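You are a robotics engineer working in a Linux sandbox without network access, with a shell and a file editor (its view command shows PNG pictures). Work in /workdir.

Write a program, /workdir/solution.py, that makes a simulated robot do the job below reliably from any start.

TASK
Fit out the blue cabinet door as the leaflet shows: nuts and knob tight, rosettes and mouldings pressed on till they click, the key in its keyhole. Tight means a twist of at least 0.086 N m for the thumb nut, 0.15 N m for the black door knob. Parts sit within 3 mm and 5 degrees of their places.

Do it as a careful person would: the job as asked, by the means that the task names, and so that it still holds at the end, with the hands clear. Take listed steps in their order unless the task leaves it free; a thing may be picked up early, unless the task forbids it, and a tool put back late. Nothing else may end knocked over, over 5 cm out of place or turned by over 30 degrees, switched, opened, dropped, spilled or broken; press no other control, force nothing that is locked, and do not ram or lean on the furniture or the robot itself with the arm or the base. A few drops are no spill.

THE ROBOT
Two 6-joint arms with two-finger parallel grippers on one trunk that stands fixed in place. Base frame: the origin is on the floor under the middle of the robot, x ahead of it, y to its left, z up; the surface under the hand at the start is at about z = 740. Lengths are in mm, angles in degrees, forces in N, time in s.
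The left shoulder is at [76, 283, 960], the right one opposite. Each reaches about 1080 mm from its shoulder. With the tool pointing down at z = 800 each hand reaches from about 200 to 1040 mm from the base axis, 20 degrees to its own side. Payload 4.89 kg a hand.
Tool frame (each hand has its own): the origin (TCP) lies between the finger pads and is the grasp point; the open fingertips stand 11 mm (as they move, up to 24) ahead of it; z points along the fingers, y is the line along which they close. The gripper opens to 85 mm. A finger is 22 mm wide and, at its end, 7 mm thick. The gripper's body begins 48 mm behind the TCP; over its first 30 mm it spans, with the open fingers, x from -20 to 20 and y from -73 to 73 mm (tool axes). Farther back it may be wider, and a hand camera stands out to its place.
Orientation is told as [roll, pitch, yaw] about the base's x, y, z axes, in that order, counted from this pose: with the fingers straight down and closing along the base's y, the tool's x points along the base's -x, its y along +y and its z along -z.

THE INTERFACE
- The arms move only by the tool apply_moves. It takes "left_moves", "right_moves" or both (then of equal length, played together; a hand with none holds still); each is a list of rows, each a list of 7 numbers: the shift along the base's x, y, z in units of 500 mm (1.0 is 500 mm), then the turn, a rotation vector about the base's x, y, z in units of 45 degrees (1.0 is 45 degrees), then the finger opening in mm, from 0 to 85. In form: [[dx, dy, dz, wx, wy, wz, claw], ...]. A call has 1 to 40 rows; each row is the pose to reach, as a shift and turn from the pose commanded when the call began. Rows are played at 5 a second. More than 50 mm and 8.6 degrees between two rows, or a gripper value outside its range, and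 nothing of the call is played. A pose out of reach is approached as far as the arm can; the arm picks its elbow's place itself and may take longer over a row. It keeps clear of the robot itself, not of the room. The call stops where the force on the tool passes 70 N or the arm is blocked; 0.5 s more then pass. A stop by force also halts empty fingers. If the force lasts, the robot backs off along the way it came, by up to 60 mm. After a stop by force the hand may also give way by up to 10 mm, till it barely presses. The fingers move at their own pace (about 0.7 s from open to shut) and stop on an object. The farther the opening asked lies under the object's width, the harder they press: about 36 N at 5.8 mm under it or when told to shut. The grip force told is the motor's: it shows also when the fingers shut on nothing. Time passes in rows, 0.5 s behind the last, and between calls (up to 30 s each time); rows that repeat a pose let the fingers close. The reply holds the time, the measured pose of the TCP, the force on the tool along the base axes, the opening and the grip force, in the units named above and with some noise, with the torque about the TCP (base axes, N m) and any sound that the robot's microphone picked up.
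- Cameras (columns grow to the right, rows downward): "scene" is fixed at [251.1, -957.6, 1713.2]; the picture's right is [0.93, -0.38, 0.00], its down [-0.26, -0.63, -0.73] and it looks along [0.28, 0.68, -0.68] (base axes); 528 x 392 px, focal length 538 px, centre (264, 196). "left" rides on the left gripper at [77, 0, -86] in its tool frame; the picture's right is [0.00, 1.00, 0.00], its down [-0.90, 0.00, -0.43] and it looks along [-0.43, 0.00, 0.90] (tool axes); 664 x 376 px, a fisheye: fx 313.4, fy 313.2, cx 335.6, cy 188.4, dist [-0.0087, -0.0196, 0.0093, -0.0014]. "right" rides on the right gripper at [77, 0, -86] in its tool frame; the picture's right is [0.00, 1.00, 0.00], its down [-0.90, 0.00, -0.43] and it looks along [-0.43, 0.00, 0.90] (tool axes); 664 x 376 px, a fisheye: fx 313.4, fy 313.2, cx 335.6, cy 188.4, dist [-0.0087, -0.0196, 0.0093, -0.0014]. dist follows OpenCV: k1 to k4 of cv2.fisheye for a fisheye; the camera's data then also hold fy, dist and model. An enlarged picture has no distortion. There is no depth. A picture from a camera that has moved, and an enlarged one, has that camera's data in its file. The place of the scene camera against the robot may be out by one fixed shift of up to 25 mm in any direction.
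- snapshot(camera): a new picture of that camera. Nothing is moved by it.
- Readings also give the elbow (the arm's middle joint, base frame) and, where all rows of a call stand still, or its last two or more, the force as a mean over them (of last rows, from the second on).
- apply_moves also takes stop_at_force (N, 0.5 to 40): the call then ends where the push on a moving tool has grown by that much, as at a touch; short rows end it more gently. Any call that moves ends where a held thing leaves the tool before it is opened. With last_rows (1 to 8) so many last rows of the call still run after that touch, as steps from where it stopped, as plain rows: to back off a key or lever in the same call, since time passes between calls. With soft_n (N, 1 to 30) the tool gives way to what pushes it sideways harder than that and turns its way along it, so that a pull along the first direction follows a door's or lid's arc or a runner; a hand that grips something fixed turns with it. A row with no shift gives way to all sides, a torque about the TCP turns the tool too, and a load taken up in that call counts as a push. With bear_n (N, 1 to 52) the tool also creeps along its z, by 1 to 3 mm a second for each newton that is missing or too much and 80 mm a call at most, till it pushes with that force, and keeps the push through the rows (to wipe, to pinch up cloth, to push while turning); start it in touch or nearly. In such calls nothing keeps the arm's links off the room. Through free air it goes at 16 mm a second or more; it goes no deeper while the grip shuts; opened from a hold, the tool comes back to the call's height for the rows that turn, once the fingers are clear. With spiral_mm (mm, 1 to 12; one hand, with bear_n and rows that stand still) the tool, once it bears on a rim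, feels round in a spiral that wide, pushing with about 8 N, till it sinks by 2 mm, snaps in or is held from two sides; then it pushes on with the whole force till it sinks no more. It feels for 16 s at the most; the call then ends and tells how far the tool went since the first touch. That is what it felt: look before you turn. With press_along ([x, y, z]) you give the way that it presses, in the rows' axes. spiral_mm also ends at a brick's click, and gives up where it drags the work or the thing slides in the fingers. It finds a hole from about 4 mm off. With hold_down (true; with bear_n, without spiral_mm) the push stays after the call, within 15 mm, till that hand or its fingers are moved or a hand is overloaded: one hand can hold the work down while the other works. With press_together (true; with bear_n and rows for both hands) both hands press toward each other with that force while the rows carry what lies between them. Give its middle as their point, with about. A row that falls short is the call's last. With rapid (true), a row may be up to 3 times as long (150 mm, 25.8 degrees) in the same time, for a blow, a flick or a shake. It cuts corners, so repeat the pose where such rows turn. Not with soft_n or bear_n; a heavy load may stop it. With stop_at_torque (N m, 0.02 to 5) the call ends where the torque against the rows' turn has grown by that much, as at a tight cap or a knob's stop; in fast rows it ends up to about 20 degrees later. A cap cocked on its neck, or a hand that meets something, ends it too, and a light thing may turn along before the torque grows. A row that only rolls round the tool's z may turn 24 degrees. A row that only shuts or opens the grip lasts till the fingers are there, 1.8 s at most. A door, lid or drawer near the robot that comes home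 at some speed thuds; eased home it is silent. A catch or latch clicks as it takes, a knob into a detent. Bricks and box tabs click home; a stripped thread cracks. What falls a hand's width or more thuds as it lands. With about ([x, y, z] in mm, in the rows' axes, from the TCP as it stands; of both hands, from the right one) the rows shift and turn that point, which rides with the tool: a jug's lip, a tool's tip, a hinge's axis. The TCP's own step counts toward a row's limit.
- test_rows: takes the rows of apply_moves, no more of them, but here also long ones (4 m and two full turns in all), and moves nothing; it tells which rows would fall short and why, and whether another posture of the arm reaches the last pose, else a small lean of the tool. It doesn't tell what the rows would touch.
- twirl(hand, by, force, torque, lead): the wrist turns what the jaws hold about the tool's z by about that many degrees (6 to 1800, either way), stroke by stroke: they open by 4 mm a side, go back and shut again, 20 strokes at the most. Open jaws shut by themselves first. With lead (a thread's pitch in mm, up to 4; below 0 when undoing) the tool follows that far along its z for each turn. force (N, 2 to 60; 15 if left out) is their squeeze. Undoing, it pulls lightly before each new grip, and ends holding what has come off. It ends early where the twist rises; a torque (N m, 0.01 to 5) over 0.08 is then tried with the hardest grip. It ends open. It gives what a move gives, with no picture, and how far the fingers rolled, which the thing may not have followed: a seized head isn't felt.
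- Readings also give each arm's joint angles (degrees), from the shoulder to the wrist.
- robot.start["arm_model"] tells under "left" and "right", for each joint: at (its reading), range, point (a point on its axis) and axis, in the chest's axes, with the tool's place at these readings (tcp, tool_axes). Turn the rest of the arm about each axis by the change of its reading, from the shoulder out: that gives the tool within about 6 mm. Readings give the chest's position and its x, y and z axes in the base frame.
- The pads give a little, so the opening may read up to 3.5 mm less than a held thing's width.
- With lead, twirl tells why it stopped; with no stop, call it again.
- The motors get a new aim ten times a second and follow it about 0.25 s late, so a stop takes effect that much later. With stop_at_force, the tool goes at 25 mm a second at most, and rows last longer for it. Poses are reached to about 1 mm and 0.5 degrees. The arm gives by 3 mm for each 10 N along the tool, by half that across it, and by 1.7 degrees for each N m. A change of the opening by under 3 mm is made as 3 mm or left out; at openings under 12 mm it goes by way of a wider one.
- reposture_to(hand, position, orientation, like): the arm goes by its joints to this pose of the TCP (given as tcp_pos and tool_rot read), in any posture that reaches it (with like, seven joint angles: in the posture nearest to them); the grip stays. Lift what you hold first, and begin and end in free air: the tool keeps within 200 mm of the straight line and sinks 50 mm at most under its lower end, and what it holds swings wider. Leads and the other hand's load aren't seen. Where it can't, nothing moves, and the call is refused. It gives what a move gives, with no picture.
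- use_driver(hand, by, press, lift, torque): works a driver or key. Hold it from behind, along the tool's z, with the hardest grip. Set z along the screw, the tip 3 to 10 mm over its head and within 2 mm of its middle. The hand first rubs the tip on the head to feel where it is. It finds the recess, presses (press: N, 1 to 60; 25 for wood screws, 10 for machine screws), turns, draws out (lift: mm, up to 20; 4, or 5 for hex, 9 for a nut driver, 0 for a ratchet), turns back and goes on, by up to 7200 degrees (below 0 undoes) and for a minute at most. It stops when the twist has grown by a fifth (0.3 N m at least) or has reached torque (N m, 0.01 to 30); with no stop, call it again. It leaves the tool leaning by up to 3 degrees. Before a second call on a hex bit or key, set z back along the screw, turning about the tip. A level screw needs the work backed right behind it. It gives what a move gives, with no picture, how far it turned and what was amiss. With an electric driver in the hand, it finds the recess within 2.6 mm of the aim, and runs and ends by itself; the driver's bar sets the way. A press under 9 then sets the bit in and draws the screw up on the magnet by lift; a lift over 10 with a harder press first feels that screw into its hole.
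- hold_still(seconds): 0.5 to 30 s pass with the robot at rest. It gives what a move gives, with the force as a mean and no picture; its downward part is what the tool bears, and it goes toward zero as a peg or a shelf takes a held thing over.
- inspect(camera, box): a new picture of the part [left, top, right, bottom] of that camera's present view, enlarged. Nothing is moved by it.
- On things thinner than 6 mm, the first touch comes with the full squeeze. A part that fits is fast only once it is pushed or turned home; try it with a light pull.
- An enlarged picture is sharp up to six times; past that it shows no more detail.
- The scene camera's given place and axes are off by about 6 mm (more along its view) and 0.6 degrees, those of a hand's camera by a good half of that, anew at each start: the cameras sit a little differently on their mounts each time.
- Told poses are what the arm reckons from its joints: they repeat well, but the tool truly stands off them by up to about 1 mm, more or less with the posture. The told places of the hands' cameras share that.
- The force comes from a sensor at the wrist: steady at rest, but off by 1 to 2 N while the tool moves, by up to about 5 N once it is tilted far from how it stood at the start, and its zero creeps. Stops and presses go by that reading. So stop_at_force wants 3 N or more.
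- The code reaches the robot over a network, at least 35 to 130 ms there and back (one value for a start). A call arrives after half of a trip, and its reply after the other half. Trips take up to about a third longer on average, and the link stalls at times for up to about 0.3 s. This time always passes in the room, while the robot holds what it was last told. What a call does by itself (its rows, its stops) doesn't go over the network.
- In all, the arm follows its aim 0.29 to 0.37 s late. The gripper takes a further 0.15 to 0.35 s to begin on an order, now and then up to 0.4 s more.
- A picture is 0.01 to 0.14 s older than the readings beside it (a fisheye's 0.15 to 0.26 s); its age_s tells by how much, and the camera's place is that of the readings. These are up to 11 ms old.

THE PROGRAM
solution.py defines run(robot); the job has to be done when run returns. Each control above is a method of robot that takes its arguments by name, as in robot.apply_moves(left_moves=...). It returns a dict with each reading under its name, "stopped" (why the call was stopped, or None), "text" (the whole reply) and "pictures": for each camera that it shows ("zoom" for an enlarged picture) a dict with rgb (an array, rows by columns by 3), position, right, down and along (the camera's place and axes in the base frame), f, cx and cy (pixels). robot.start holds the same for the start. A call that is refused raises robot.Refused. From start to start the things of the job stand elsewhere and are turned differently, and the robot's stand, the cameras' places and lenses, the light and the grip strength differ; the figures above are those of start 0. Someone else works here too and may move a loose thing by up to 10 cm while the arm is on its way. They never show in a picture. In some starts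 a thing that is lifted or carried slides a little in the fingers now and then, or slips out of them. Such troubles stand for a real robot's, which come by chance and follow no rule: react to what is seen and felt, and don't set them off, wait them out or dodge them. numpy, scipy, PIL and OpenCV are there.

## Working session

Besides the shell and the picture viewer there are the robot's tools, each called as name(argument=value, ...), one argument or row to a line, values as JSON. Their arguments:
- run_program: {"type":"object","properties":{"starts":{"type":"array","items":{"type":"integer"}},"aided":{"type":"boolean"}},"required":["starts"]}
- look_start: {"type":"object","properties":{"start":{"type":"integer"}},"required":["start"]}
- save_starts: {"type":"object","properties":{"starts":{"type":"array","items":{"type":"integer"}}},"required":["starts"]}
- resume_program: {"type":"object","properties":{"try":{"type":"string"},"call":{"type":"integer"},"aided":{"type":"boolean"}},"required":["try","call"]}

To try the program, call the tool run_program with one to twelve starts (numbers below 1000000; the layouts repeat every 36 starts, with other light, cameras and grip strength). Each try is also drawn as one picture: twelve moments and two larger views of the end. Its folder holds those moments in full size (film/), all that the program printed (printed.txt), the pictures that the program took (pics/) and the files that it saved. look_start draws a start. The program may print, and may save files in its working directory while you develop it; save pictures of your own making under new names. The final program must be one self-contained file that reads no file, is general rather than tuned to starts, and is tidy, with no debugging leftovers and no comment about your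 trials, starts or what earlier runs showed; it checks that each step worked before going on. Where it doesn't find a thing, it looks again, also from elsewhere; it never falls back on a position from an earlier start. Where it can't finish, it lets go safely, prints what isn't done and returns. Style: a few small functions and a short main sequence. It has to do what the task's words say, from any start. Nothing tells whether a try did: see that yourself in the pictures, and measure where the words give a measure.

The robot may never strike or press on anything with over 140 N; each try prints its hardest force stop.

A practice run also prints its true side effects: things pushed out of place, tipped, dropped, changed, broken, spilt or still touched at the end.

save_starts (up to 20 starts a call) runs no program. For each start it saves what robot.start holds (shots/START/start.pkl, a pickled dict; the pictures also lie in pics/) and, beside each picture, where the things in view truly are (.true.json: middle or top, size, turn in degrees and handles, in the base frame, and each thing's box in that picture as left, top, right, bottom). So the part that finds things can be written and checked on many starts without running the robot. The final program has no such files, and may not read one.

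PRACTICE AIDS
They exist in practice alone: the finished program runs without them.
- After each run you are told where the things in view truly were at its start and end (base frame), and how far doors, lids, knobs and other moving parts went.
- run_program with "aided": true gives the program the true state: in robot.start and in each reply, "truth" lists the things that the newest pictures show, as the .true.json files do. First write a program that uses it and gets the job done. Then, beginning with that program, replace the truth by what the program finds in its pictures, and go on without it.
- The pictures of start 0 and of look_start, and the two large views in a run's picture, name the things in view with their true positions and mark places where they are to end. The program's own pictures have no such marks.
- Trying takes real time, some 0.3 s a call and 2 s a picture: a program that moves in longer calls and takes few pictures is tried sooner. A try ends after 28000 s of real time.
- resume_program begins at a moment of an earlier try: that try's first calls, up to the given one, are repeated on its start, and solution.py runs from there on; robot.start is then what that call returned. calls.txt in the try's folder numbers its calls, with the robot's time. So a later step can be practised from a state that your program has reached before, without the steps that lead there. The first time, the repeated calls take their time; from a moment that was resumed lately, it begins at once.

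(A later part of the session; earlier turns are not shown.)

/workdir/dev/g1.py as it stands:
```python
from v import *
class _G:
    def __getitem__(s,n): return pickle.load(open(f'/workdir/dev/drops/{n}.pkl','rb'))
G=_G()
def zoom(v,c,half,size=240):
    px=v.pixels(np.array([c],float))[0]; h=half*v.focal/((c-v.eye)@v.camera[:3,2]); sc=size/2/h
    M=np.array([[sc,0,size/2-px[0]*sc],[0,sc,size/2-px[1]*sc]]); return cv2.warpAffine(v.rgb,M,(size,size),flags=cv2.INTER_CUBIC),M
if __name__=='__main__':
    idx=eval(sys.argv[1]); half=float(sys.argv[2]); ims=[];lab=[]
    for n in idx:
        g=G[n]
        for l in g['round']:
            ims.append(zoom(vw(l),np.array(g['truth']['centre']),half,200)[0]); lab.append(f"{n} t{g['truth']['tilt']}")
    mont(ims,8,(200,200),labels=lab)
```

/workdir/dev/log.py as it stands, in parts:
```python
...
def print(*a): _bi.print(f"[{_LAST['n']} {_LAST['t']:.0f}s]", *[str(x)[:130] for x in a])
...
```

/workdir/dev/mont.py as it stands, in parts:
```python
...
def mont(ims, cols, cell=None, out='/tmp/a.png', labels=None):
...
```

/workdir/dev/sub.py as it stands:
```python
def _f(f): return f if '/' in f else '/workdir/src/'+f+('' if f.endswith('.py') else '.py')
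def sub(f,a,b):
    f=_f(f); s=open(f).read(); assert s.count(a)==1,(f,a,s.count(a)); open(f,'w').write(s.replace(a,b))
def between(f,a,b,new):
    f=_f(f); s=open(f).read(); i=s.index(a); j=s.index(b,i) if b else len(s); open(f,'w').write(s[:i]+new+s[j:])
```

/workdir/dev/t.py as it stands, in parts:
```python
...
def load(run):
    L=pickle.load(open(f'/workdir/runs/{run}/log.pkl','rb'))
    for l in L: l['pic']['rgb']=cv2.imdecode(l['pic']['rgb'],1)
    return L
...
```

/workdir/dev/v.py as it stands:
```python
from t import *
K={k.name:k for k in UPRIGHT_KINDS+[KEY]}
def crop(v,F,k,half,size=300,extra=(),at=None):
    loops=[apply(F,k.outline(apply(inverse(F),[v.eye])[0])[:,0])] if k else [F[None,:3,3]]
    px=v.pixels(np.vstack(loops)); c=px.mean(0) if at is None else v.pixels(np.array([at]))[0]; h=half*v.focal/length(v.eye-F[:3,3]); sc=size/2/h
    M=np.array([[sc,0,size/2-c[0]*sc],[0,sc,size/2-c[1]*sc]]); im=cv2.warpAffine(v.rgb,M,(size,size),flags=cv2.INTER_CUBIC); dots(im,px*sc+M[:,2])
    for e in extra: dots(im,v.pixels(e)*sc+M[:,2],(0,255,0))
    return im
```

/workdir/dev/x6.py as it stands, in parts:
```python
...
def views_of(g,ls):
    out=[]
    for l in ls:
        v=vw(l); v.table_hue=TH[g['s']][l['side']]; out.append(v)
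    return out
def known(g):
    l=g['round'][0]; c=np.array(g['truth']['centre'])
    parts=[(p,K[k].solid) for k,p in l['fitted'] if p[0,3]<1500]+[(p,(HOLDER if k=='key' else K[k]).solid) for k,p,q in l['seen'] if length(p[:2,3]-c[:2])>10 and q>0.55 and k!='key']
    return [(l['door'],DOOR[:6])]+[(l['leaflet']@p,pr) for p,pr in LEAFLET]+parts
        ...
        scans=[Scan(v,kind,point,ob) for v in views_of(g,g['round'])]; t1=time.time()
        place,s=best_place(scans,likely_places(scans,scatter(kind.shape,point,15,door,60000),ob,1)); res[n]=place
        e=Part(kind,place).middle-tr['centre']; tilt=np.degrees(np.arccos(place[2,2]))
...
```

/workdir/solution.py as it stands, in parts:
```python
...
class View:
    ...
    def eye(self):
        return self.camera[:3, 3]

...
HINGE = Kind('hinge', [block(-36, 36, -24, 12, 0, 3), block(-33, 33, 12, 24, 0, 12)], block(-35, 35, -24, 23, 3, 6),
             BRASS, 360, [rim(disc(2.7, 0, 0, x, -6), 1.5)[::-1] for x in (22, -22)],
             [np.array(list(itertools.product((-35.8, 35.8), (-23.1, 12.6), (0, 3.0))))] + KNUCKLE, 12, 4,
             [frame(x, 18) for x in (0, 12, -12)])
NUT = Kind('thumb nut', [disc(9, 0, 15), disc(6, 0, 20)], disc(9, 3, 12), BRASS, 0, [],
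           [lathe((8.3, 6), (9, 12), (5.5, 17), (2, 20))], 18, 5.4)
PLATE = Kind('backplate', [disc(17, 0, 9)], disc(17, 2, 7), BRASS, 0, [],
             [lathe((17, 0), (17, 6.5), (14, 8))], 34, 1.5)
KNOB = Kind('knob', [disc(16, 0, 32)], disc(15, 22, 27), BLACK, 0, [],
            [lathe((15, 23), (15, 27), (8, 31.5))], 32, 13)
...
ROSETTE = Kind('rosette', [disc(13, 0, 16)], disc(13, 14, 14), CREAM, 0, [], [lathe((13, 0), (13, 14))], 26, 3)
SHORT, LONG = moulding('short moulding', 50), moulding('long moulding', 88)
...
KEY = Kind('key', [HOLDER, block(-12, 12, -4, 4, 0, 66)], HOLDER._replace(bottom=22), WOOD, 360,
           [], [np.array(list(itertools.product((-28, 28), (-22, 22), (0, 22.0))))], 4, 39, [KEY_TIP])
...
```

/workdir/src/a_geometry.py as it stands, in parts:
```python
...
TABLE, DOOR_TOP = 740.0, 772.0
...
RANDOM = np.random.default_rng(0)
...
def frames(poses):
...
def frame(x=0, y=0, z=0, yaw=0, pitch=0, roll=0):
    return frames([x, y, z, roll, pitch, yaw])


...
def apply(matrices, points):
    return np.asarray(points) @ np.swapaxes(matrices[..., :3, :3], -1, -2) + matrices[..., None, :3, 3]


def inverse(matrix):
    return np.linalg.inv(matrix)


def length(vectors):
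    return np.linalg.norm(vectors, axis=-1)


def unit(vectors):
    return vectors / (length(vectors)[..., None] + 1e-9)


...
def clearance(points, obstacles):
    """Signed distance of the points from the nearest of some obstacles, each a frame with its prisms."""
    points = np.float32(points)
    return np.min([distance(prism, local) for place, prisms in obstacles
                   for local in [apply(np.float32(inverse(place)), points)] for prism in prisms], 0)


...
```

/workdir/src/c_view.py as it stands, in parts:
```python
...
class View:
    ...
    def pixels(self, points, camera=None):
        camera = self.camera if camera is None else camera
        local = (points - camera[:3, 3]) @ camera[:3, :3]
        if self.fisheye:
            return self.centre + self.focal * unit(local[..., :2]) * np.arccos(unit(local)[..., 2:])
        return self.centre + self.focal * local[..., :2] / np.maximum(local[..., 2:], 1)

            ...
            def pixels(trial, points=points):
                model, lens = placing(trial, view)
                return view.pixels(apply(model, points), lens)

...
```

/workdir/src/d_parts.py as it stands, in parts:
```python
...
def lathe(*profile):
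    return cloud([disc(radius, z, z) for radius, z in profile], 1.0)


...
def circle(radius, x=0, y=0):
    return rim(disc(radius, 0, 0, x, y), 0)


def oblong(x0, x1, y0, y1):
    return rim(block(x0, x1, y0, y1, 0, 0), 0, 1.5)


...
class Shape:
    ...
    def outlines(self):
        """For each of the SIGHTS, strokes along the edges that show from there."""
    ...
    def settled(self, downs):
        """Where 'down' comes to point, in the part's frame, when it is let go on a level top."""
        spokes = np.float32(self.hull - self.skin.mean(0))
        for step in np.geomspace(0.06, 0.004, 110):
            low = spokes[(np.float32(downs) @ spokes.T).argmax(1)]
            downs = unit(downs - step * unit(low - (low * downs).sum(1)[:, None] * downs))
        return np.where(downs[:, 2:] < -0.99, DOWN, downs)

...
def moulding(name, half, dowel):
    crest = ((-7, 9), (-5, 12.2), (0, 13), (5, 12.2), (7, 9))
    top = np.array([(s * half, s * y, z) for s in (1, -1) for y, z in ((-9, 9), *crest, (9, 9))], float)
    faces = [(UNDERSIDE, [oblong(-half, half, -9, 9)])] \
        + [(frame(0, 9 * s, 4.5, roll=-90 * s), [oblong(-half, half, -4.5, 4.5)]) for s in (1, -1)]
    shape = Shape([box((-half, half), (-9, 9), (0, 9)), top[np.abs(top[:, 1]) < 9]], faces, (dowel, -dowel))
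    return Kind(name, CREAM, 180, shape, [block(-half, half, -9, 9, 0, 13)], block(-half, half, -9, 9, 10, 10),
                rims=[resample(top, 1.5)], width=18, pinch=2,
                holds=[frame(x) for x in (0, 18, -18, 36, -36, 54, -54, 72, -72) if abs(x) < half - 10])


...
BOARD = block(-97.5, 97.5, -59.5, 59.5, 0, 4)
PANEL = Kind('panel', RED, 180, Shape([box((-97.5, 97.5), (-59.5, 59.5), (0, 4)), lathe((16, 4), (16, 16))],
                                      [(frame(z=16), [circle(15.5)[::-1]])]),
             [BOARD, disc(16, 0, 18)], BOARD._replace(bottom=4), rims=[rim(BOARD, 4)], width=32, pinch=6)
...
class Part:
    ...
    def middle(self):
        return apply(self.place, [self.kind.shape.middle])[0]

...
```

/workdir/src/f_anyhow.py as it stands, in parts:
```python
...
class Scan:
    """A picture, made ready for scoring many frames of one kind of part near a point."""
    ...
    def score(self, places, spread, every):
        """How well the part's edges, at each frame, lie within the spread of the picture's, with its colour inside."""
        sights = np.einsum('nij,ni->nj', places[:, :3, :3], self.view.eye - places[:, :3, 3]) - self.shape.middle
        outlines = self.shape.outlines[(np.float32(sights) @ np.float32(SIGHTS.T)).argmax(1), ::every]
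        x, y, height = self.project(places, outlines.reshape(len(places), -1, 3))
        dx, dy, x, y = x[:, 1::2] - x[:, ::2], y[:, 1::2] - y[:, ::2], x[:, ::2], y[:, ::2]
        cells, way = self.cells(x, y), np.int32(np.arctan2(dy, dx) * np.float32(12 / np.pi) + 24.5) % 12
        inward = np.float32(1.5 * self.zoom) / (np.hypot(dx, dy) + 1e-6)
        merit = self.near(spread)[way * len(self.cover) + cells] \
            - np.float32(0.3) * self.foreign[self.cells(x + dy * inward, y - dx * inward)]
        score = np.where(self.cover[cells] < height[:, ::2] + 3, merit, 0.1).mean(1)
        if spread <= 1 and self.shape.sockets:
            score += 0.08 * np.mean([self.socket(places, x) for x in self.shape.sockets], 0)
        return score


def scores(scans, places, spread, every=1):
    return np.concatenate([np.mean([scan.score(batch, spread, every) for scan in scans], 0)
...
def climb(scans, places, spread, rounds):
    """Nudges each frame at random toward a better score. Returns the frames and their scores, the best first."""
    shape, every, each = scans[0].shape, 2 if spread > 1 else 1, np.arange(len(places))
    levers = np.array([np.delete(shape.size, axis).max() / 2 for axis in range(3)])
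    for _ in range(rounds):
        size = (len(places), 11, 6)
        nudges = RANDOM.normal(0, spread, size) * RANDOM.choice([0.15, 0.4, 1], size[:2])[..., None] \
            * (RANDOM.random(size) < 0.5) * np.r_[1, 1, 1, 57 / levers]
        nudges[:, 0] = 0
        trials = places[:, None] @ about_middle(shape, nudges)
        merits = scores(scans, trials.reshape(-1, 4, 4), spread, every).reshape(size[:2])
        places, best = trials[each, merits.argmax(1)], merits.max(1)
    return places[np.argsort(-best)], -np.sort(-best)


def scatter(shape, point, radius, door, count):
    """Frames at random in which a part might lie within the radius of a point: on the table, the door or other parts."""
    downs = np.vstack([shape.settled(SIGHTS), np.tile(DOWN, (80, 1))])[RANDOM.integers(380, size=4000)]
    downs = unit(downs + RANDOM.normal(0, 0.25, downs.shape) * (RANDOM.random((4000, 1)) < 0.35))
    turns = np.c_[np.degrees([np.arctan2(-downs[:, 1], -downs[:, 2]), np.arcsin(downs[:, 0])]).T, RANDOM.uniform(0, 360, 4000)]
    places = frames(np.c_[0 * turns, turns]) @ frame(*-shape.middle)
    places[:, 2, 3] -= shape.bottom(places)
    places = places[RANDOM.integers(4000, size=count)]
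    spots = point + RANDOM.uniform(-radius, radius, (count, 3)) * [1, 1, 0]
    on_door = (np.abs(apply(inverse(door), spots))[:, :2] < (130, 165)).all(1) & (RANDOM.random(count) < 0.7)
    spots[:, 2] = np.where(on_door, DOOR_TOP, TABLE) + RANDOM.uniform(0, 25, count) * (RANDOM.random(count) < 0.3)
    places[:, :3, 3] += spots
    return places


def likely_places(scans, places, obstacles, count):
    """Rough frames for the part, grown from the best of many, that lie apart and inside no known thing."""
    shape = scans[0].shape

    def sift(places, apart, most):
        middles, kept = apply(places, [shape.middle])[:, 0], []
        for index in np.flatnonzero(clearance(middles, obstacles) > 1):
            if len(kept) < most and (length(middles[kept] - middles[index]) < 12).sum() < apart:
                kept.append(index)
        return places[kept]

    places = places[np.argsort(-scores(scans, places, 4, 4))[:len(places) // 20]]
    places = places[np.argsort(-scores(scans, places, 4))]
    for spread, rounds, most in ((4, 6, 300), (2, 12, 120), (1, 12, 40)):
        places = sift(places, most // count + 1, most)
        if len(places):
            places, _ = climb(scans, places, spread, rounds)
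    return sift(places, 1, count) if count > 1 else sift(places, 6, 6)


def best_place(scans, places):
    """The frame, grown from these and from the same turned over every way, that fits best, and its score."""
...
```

```bash
paste /tmp/o1 /tmp/o2
```

```text
0 hinge [ 0.2 -0.   0.7] 167 168 0.56 4s 	41 hinge [ 0.8 -0.3  0.4] 1 0 0.57 5s 
1 humb nut [-0.1  0.2  0.1] 89 90 0.65 4s 	42 hinge [ 1.5 -0.1 -0.2] 0 0 0.57 3s 
2 ackplate [-0.4 -0.2  1. ] 180 180 0.58 3s 	43 humb nut [ 0.7 -0.9  0.8] 1 0 0.50 3s 
3 knob [0.4 0.1 0.6] 90 90 0.47 4s 	44 humb nut [ 1.2 -0.7  0.9] 2 0 0.62 4s 
4 rosette [-0.5  0.7  0.5] 90 90 0.62 3s 	45 ackplate [ 1.  -0.2  1.1] 179 180 0.70 3s 
5 moulding [0.2 0.2 1.2] 169 169 0.64 4s 	46 knob [-0.3 -0.5  0.2] 68 68 0.53 4s 
6 key [-0.3 -0.   0.6] 89 90 0.44 4s 	47 rosette [ 0.8 -0.9  0.2] 2 0 0.72 4s 
7 humb nut [ 0.5 -0.7  0.5] 86 90 0.62 4s 	48 key [ 0.8 -0.6  0.1] 90 90 0.54 4s 
8 ackplate [0.9 0.1 1.3] 1 0 0.61 3s 	49 hinge [-0.3  0.4  0.8] 29 28 0.63 3s 
9 rosette [0.5 0.3 0.1] 1 0 0.60 3s 	50 humb nut [ 0.  -0.2  1.4] 3 0 0.64 3s 
10 rosette [0.6 0.3 0.3] 83 83 0.81 3s 	51 ackplate [0.1 0.3 1.9] 0 0 0.71 3s 
11 rosette [-0.2 -0.3  0.3] 90 90 0.66 3s 	52 rosette [ 0.3  0.9 -0.2] 2 1 0.62 3s 
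12 moulding [ 0.4 -0.3  0.6] 0 0 0.53 3s 	53 rosette [ 0.1 -0.   0.2] 2 0 0.69 4s 
13 moulding [ 0.6 -0.1  0.6] 90 90 0.60 3s 	54 moulding [0.5 0.6 0.8] 1 0 0.59 4s 
14 hinge [-0.2  0.2  0.6] 1 0 0.52 3s 	55 moulding [0.5 0.7 1.1] 2 0 0.46 3s 
15 humb nut [0.7 0.2 0.4] 89 90 0.48 3s 	56 key [-0.1  0.5  0.3] 90 90 0.55 3s 
16 ackplate [0.6 0.  1.6] 1 0 0.52 3s 	57 humb nut [0.5 0.3 0.8] 92 90 0.45 3s 
17 knob [0.1 0.3 0.3] 68 68 0.47 3s 	58 humb nut [-0.3 -0.2  0.2] 85 86 0.59 3s 
18 rosette [-0.1  0.2  0.1] 1 0 0.69 3s 	59 ackplate [-0.2  0.   1.7] 1 0 0.66 4s 
19 moulding [-0.1 -0.4  0.6] 1 0 0.49 3s 	60 knob [-0.1  0.7  0.4] 179 180 0.64 3s 
20 key [0.4 0.3 0.2] 89 89 0.44 3s 	61 rosette [0.5 0.8 0.3] 2 0 0.61 3s 
21 humb nut [-0.6  0.1  1.4] 2 0 0.67 4s 	62 moulding [ 0.3 -0.1  0.3] 8 8 0.65 3s 
22 humb nut [-0.7 -0.9  0.6] 88 90 0.62 3s 	63 hinge [-0.6 -0.5  0.3] 30 30 0.57 3s 
23 humb nut [-0.6 -0.8  0.7] 1 0 0.61 3s 	64 hinge [-0.6 -0.1  0.4] 1 0 0.37 3s 
24 knob [-0.1  0.4  0.1] 89 90 0.46 3s 	65 humb nut [-0.1 -0.5  0.1] 87 90 0.61 3s 
25 rosette [-0.7 -0.2  0.4] 90 90 0.79 3s 	66 ackplate [-0.4 -0.6  1.4] 1 0 0.59 3s 
26 moulding [-0.7 -0.4  0.9] 168 169 0.73 3s 	67 knob [-0.7  0.5  0.1] 148 148 0.59 3s 
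27 key [-0.2  0.2  0.4] 90 90 0.46 3s 	68 rosette [-0.7 -0.4  0.3] 89 90 0.68 3s 
28 hinge [ 0.2 -0.2  0.8] 167 168 0.62 3s 	69 rosette [-1.1 -0.2  0.2] 0 0 0.76 3s 
29 humb nut [ 0.1 -0.7  0.8] 0 0 0.55 3s 	70 moulding [-0.1 -0.1  0.7] 0 0 0.54 3s 
30 humb nut [-0.2 -0.3  0.5] 86 90 0.60 3s 	71 key [-1.  -1.1  0.6] 90 90 0.57 3s 
31 ackplate [ 0.6 -0.1  1.3] 0 0 0.63 3s 	72 humb nut [ 0.5 -0.6  0.4] 89 90 0.56 3s 
32 knob [ 0.4 -0.5  0.6] 90 90 0.43 3s 	73 ackplate [ 0.9 -1.2  1.2] 47 49 0.59 3s 
33 panel [ -2.6   0.3 -12.1] 171 9 0.64 3s BAD	74 knob [ 0.1 -0.7  0.5] 66 68 0.58 3s 
34 rosette [-0.   0.4  0.5] 89 90 0.62 3s 	75 panel [  0.4   2.1 -12.2] 168 12 0.56 4s BAD
35 rosette [-0.1  0.2  0.3] 32 33 0.78 3s 	76 rosette [1.1 0.3 1. ] 180 180 0.87 3s 
36 rosette [ 0.  -0.2 -0.1] 1 0 0.72 3s 	77 rosette [ 0.7 -0.4  0.5] 83 83 0.74 4s 
37 rosette [ 0.3 -0.1  0.3] 90 90 0.82 4s 	78 rosette [ 1.  -0.2  1.1] 180 180 0.83 3s 
38 moulding [-0.4  0.5  0.6] 170 169 0.72 3s 	79 moulding [-10.2  -7.2  -2.6] 15 17 0.41 3s BAD
39 moulding [-0.3  1.2 -0.1] 9 9 0.61 3s 	80 moulding [-0.1 -0.4  1.1] 1 0 0.42 3s 
40 key [ 0.4 -0.6  0.9] 75 76 0.59 3s 	81 key [ 0.6 -0.   0.1] 89 89 0.44 3s 
```

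```bash
cd /workdir/dev && python - <<'E'
from sub import *
sub('f_anyhow','''        return score


def scores''','''        return score + 0.02 * places[:, 2, 2]  # a tie goes to the right way up


def scores''')
E
cat > g3.py <<'E'
from x6 import *
def over(v,kind,F,half,size=380):
    s=kind.shape; c=apply(F,[s.middle])[0]; im,M=zoom(v,c,half,size)
    o=s.outlines[(SIGHTS@(apply(inverse(F),[v.eye])[0]-s.middle)).argmax()][:,0]
    for u in v.pixels(apply(F,o))*M[0,0]+M[:,2]: cv2.circle(im,(int(round(u[0])),int(round(u[1]))),1,(255,0,255),-1)
    return im
if __name__=='__main__':
    ims=[]
    for n,half in eval(sys.argv[1]):
        g=G[n]; F=pickle.load(open(f'drops/p{n}.pkl','rb'))
        ims+=[over(vw(l),K[g['kind']],F,half) for l in g['round']]
    mont(ims,4,(380,380))
E
cat > x7.py <<'E'
from x6 import *
for n in eval(sys.argv[1]):
    g=G[n]; t=time.time(); kind=K[g['kind']]; tr=g['truth']; door=g['round'][0]['door']; ob=known(g)
    l=g['over'][0]; point=apply(frames(l['pose']),[(20,0,0)])[0]; point[2]=TABLE+15
    scans=[Scan(v,kind,point,ob) for v in views_of(g,g['over'])]
    places=likely_places(scans,scatter(kind.shape,point,150,door,int(sys.argv[2])),ob,6); sc=scores(scans,places,1)
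    e=[length(Part(kind,p).middle-tr['centre']) for p in places]
    print(n,g['kind'][-8:],'off',int(np.abs(tr['centre']-point)[:2].max()),'rank',[i for i,x in enumerate(e) if x<10],np.round(sc[:3],2),'%.0fs'%(time.time()-t))
E
export OMP_NUM_THREADS=1 OPENBLAS_NUM_THREADS=1; python x6.py "[33,75,79,79,79,2,45,28,0]"; python g3.py "[(79,105)]"; (python x7.py "range(0,41)" 400000 > /tmp/o1 & python x7.py "range(41,82)" 400000 > /tmp/o2; wait; paste /tmp/o1 /tmp/o2)
```

```text
33 panel [-0.6  0.8 -0.3] 9 9 0.61 5s 
75 panel [  0.3   2.2 -12.3] 168 12 0.54 4s BAD
79 moulding [ 0.8 -0.1  0.6] 15 17 0.52 4s 
79 moulding [ 0.9 -0.1  0.5] 16 17 0.51 4s 
79 moulding [ 0.6 -0.2  0.3] 17 17 0.49 4s 
2 ackplate [-0.3 -0.2  1.1] 180 180 0.56 4s 
45 ackplate [ 1.  -0.3  1.2] 179 180 0.67 4s 
28 hinge [ 0.1 -0.3  0.7] 167 168 0.60 4s 
0 hinge [0.3 0.  0.7] 167 168 0.54 4s 
0 hinge off 39 rank [1] [0.52 0.48 0.25] 5s	41 hinge off 23 rank [0] [0.6  0.27 0.14] 4s
1 humb nut off 45 rank [0] [0.57 0.25 0.21] 4s	42 hinge off 112 rank [0] [0.54 0.3  0.12] 4s
2 ackplate off 67 rank [0] [0.65 0.13 0.13] 4s	43 humb nut off 34 rank [0] [0.31 0.27 0.25] 4s
3 knob off 47 rank [0] [0.38 0.16 0.16] 4s	44 humb nut off 33 rank [0] [0.56 0.38 0.21] 3s
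4 rosette off 75 rank [0] [0.36 0.25 0.25] 4s	45 ackplate off 68 rank [0] [0.63 0.17 0.14] 4s
5 moulding off 33 rank [0] [0.6  0.52 0.52] 4s	46 knob off 111 rank [0] [0.38 0.2  0.19] 4s
6 key off 13 rank [0] [0.47 0.35 0.34] 4s	47 rosette off 29 rank [0] [0.51 0.47 0.32] 4s
7 humb nut off 20 rank [0] [0.61 0.25 0.21] 4s	48 key off 23 rank [0] [0.55 0.18 0.18] 4s
8 ackplate off 28 rank [0] [0.63 0.12 0.12] 4s	49 hinge off 33 rank [0] [0.62 0.5  0.3 ] 4s
9 rosette off 41 rank [0] [0.51 0.41 0.32] 4s	50 humb nut off 14 rank [0] [0.48 0.18 0.12] 3s
10 rosette off 40 rank [0] [0.58 0.54 0.38] 4s	51 ackplate off 34 rank [0] [0.59 0.12 0.12] 4s
11 rosette off 15 rank [1] [0.62 0.57 0.47] 4s	52 rosette off 31 rank [0] [0.52 0.35 0.29] 4s
12 moulding off 4 rank [0] [0.51 0.41 0.41] 4s	53 rosette off 142 rank [0] [0.57 0.47 0.42] 3s
13 moulding off 80 rank [5] [0.35 0.28 0.27] 4s	54 moulding off 25 rank [0] [0.45 0.38 0.37] 4s
14 hinge off 9 rank [0] [0.46 0.34 0.12] 4s	55 moulding off 73 rank [0] [0.46 0.38 0.38] 4s
15 humb nut off 51 rank [0] [0.32 0.27 0.23] 4s	56 key off 16 rank [0] [0.42 0.26 0.24] 4s
16 ackplate off 24 rank [0] [0.57 0.23 0.22] 4s	57 humb nut off 33 rank [0] [0.51 0.23 0.22] 3s
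17 knob off 71 rank [0] [0.37 0.27 0.21] 4s	58 humb nut off 105 rank [1] [0.58 0.43 0.29] 3s
18 rosette off 57 rank [0] [0.6  0.36 0.27] 4s	59 ackplate off 43 rank [0] [0.59 0.26 0.2 ] 4s
19 moulding off 35 rank [0] [0.51 0.44 0.44] 4s	60 knob off 41 rank [0, 1] [0.43 0.24 0.19] 4s
20 key off 10 rank [] [0.28 0.28 0.28] 4s	61 rosette off 14 rank [0] [0.61 0.36 0.33] 4s
21 humb nut off 28 rank [0] [0.57 0.22 0.2 ] 4s	62 moulding off 18 rank [0] [0.52 0.46 0.45] 4s
22 humb nut off 64 rank [0] [0.64 0.25 0.23] 4s	63 hinge off 39 rank [0] [0.49 0.24 0.12] 4s
23 humb nut off 44 rank [0] [0.49 0.42 0.22] 4s	64 hinge off 42 rank [0] [0.41 0.26 0.12] 4s
24 knob off 68 rank [0] [0.39 0.2  0.15] 4s	65 humb nut off 81 rank [0] [0.33 0.27 0.23] 4s
25 rosette off 39 rank [0] [0.64 0.25 0.24] 4s	66 ackplate off 22 rank [0] [0.53 0.21 0.16] 4s
26 moulding off 86 rank [0] [0.61 0.5  0.48] 4s	67 knob off 100 rank [0] [0.31 0.18 0.17] 4s
27 key off 54 rank [0] [0.51 0.37 0.36] 4s	68 rosette off 130 rank [0] [0.35 0.28 0.25] 4s
28 hinge off 59 rank [1] [0.48 0.44 0.36] 3s	69 rosette off 70 rank [0] [0.65 0.32 0.23] 4s
29 humb nut off 47 rank [0] [0.41 0.26 0.25] 4s	70 moulding off 19 rank [0] [0.41 0.32 0.3 ] 4s
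30 humb nut off 29 rank [0] [0.52 0.43 0.26] 4s	71 key off 35 rank [0] [0.44 0.3  0.29] 4s
31 ackplate off 45 rank [0] [0.62 0.12 0.12] 4s	72 humb nut off 65 rank [0] [0.54 0.32 0.13] 4s
32 knob off 38 rank [1] [0.33 0.28 0.23] 4s	73 ackplate off 9 rank [0] [0.52 0.12 0.12] 4s
33 panel off 30 rank [0] [0.62 0.29 0.27] 4s	74 knob off 48 rank [0] [0.33 0.21 0.2 ] 4s
34 rosette off 23 rank [0] [0.43 0.26 0.25] 3s	75 panel off 17 rank [1] [0.32 0.23 0.13] 4s
35 rosette off 93 rank [0] [0.72 0.4  0.29] 3s	76 rosette off 88 rank [0] [0.48 0.38 0.26] 4s
36 rosette off 79 rank [1] [0.66 0.47 0.28] 4s	77 rosette off 133 rank [0] [0.61 0.36 0.34] 4s
37 rosette off 129 rank [0] [0.54 0.38 0.35] 4s	78 rosette off 11 rank [0] [0.57 0.36 0.28] 4s
38 moulding off 8 rank [0] [0.59 0.54 0.41] 4s	79 moulding off 40 rank [0] [0.57 0.47 0.38] 4s
39 moulding off 43 rank [] [0.46 0.39 0.38] 4s	80 moulding off 21 rank [0] [0.48 0.42 0.41] 4s
40 key off 89 rank [0] [0.48 0.31 0.3 ] 4s	81 key off 4 rank [] [0.29 0.28 0.27] 4s
```

View /tmp/a.png

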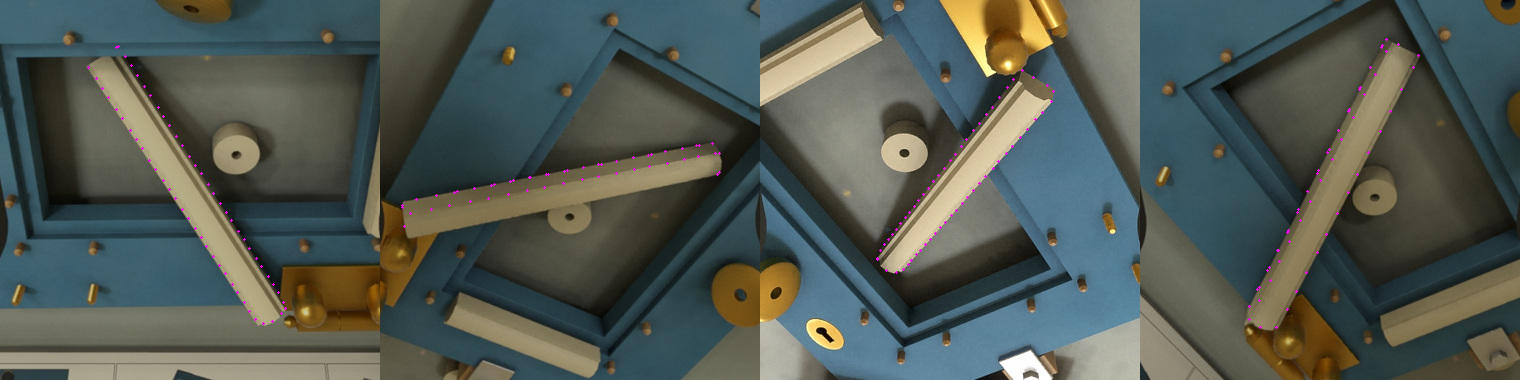

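```bash
cd /workdir/dev && python - <<'E'
from sub import *
sub('d_parts',"""lathe((16, 4), (16, 16))],
                                      [(frame(z=16), [circle(15.5)[::-1]])]),""","""lathe((16, 4), (16, 16))]),""")
sub('d_parts',"""        + [(frame(0, 9 * s, 4.5, roll=-90 * s), [oblong(-half, half, -4.5, 4.5)]) for s in (1, -1)]
""","""        + [(frame(0, 9 * s, 4.5, roll=-90 * s), [oblong(-half, half, -4.5, 4.5)]) for s in (1, -1)] \\
        + [(frame(half * s, 0, 4.5, pitch=90 * s), [oblong(-4.5, 4.5, -9, 9)]) for s in (1, -1)]
""")
sub('f_anyhow',"np.r_[1, 1, 1, 57 / levers]","np.r_[1 + shape.size / 80, 57 / levers]")
between('f_anyhow',"    downs = np.vstack([shape.settled","    places = frames(np.c_[0 * turns",'''    postures = np.vstack([shape.settled(SIGHTS), np.repeat(np.r_[np.eye(3), -np.eye(3)], [15, 15, 15, 15, 15, 90], 0)])
    downs = unit(RANDOM.choice(postures, 20000) + RANDOM.normal(0, 0.2, (20000, 3)) * (RANDOM.random((20000, 1)) < 0.4))
    turns = np.degrees(np.c_[np.arctan2(-downs[:, 1], -downs[:, 2]), np.arcsin(downs[:, 0]), RANDOM.uniform(-np.pi, np.pi, 20000)])
''')
sub('f_anyhow',"    places = places[RANDOM.integers(4000, size=count)]\n","    places = RANDOM.choice(np.float32(places), count)\n")
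sub('f_anyhow',"((4, 6, 300), (2, 12, 120), (1, 12, 40))","((4, 10, 400), (2, 16, 160), (1, 16, 60))")
sub('f_anyhow',"places = places[np.argsort(-scores(scans, places, 4, 4))[:len(places) // 20]]","places = places[np.argsort(-scores(scans, places, 4, 5))[:len(places) // 20]]")
sub('/workdir/dev/x6.py',"scatter(kind.shape,point,15,door,60000)","scatter(kind.shape,point,12+kind.shape.size.max()/8,door,100000)")
E
cat > x8.py <<'E'
from x6 import *
from collections import defaultdict
out=defaultdict(list)
for n in eval(sys.argv[1]):
    g=G[n]; tr=g['truth']; door=g['round'][0]['door']; ob=known(g)+[(pickle.load(open(f'drops/p{n}.pkl','rb')),K[g['kind']].solid)]
    vs=views_of(g,g['round'])
    for kind in RANDOM.choice([HINGE,NUT,PLATE,KNOB,ROSETTE,SHORT,LONG,KEY],2,replace=False):
        point=np.array(tr['centre'])+RANDOM.normal(0,10,3)*[1,1,0]
        scans=[Scan(v,kind,point,ob) for v in vs]
        pl=likely_places(scans,scatter(kind.shape,point,25,door,100000),ob,1)
        if not len(pl): continue
        place,s=best_place(scans,pl); ins=clearance(Part(kind,place).middle[None],ob)[0]<1
        out[kind.name].append((round(float(s),2),n,'in' if ins else ''))
for k,v in out.items(): print(k,sorted(v)[::-1][:6])
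E
export OMP_NUM_THREADS=1 OPENBLAS_NUM_THREADS=1; (python x6.py "range(0,41)" > /tmp/o1 & python x6.py "range(41,82)" > /tmp/o2; wait; cat /tmp/o1 /tmp/o2 | awk '{ if ($0 ~ /BAD/) print; else { k=$2 $3; s=$(NF-1); if (s<0.46) print } }');  (python x8.py "range(0,82,4)" > /tmp/o1 & python x8.py "range(1,82,4)" > /tmp/o2; wait; cat /tmp/o1 /tmp/o2|sort)
```

```text
6 key [-0.2  0.1  0.6] 89 90 0.44 5s 
20 key [0.3 0.3 0.2] 89 89 0.43 5s 
32 knob [ 0.7 -0.5  0.2] 92 90 0.43 4s 
57 humb nut [0.6 0.3 0.8] 91 90 0.44 5s 
64 hinge [-0.5 -0.   0.4] 0 0 0.39 5s 
79 moulding [-19.2 -13.1  -5.4] 16 17 0.39 6s BAD
80 moulding [ 0.  -0.5  1.3] 1 0 0.42 6s 
81 key [ 0.6 -0.   0.1] 89 89 0.45 4s 
backplate [(0.15, 9, '')]
backplate [(0.22, 64, ''), (0.12, 52, ''), (0.05, 40, ''), (-0.13, 20, '')]
hinge [(0.13, 36, ''), (0.12, 72, ''), (0.12, 68, ''), (0.1, 76, '')]
hinge [(0.63, 49, ''), (0.12, 37, ''), (0.12, 13, '')]
key [(0.26, 9, ''), (0.25, 53, ''), (0.25, 41, ''), (0.17, 73, ''), (0.17, 33, ''), (0.16, 81, '')]
key [(0.32, 20, ''), (0.27, 12, ''), (0.2, 60, ''), (0.17, 80, ''), (0.14, 0, ''), (0.12, 8, 'in')]
knob [(0.17, 77, ''), (0.17, 37, ''), (0.15, 69, ''), (0.15, 17, ''), (0.13, 5, '')]
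knob [(0.18, 40, ''), (0.14, 28, ''), (0.12, 4, ''), (0.11, 72, ''), (0.08, 44, '')]
long moulding [(0.23, 36, ''), (0.21, 24, 'in'), (0.15, 4, ''), (0.13, 56, ''), (0.13, 48, '')]
long moulding [(0.43, 5, ''), (0.23, 77, ''), (0.19, 41, ''), (0.16, 45, ''), (0.13, 33, '')]
rosette [(0.25, 68, 'in'), (0.2, 60, ''), (0.2, 12, ''), (0.19, 64, ''), (0.17, 52, ''), (0.15, 80, '')]
rosette [(0.31, 53, ''), (0.09, 21, '')]
short moulding [(0.29, 0, '')]
short moulding [(0.42, 65, ''), (0.27, 17, ''), (0.22, 29, ''), (0.18, 45, ''), (0.12, 1, ''), (0.1, 21, '')]
thumb nut [(0.18, 28, ''), (0.18, 24, ''), (0.16, 56, ''), (0.14, 48, '')]
thumb nut [(0.44, 61, ''), (0.39, 69, ''), (0.16, 49, ''), (0.12, 25, '')]
```

```bash
cd /workdir/dev && export OMP_NUM_THREADS=1 OPENBLAS_NUM_THREADS=1; (python x7.py "[13,20,39,75,81,67,74,43]" 1200000 > /tmp/o1 & python x7.py "[13,20,39,75,81,32,65,15]" 1200000 > /tmp/o2; wait; paste /tmp/o1 /tmp/o2)
```

```text
13 moulding off 80 rank [0] [0.41 0.32 0.28] 9s	13 moulding off 80 rank [0] [0.41 0.32 0.28] 9s
20 key off 10 rank [] [0.35 0.31 0.31] 8s	20 key off 10 rank [] [0.35 0.31 0.31] 9s
39 moulding off 43 rank [0] [0.5  0.46 0.42] 8s	39 moulding off 43 rank [0] [0.5  0.46 0.42] 8s
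75 panel off 17 rank [0] [0.66 0.32 0.21] 8s	75 panel off 17 rank [0] [0.66 0.32 0.21] 9s
81 key off 4 rank [] [0.34 0.29 0.29] 8s	81 key off 4 rank [] [0.34 0.29 0.29] 8s
67 knob off 100 rank [] [0.3  0.24 0.19] 9s	32 knob off 38 rank [1] [0.34 0.29 0.23] 9s
74 knob off 48 rank [0] [0.35 0.23 0.23] 8s	65 humb nut off 81 rank [0] [0.34 0.25 0.24] 8s
43 humb nut off 34 rank [0] [0.32 0.27 0.25] 8s	15 humb nut off 51 rank [0] [0.34 0.26 0.26] 8s
```

```bash
cd /workdir/dev && cat > x9.py <<'E'
from g3 import *
ims=[]
for n in (20,81,67):
    g=G[n]; kind=K[g['kind']]; tr=g['truth']; door=g['round'][0]['door']; ob=known(g)
    l=g['over'][0]; point=apply(frames(l['pose']),[(20,0,0)])[0]; point[2]=TABLE+15
    vs=views_of(g,g['over']); scans=[Scan(v,kind,point,ob) for v in vs]
    F=pickle.load(open(f'drops/p{n}.pkl','rb'))
    F2,s=climb(scans,F[None],1,20); print(n,[np.round(scores(scans,F2,sp),2) for sp in (4,2,1,0.5)],[np.round(sc.score(F2,1,1),2) for sc in scans])
    places=likely_places(scans,scatter(kind.shape,point,150,door,600000),ob,6); print([np.round(scores(scans,places,sp),2) for sp in (4,1,0.5)])
    ims+=[over(v,kind,F2[0],45,260) for v in vs]+[over(vs[0],kind,p,45,260) for p in places[:3]]
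mont(ims,6,(260,260))
E
python x9.py
```

```text
20 [array([0.31]), array([0.22]), array([0.17]), array([0.16])] [array([0.21]), array([0.17]), array([0.13])]
[array([0.32, 0.27, 0.31, 0.24, 0.34, 0.38]), array([0.31, 0.3 , 0.3 , 0.28, 0.28, 0.27]), array([0.3 , 0.3 , 0.29, 0.28, 0.27, 0.25])]
81 [array([0.25]), array([0.28]), array([0.3]), array([0.29])] [array([0.18]), array([0.34]), array([0.37])]
[array([0.33, 0.29, 0.36, 0.3 , 0.31, 0.33]), array([0.33, 0.29, 0.29, 0.28, 0.28, 0.26]), array([0.31, 0.27, 0.26, 0.26, 0.26, 0.23])]
67 [array([0.26]), array([0.32]), array([0.36]), array([0.33])] [array([0.23]), array([0.45]), array([0.4])]
[array([0.26, 0.29, 0.24, 0.22, 0.16, 0.14]), array([0.38, 0.21, 0.2 , 0.2 , 0.16, 0.15]), array([0.35, 0.17, 0.19, 0.18, 0.15, 0.14])]
```

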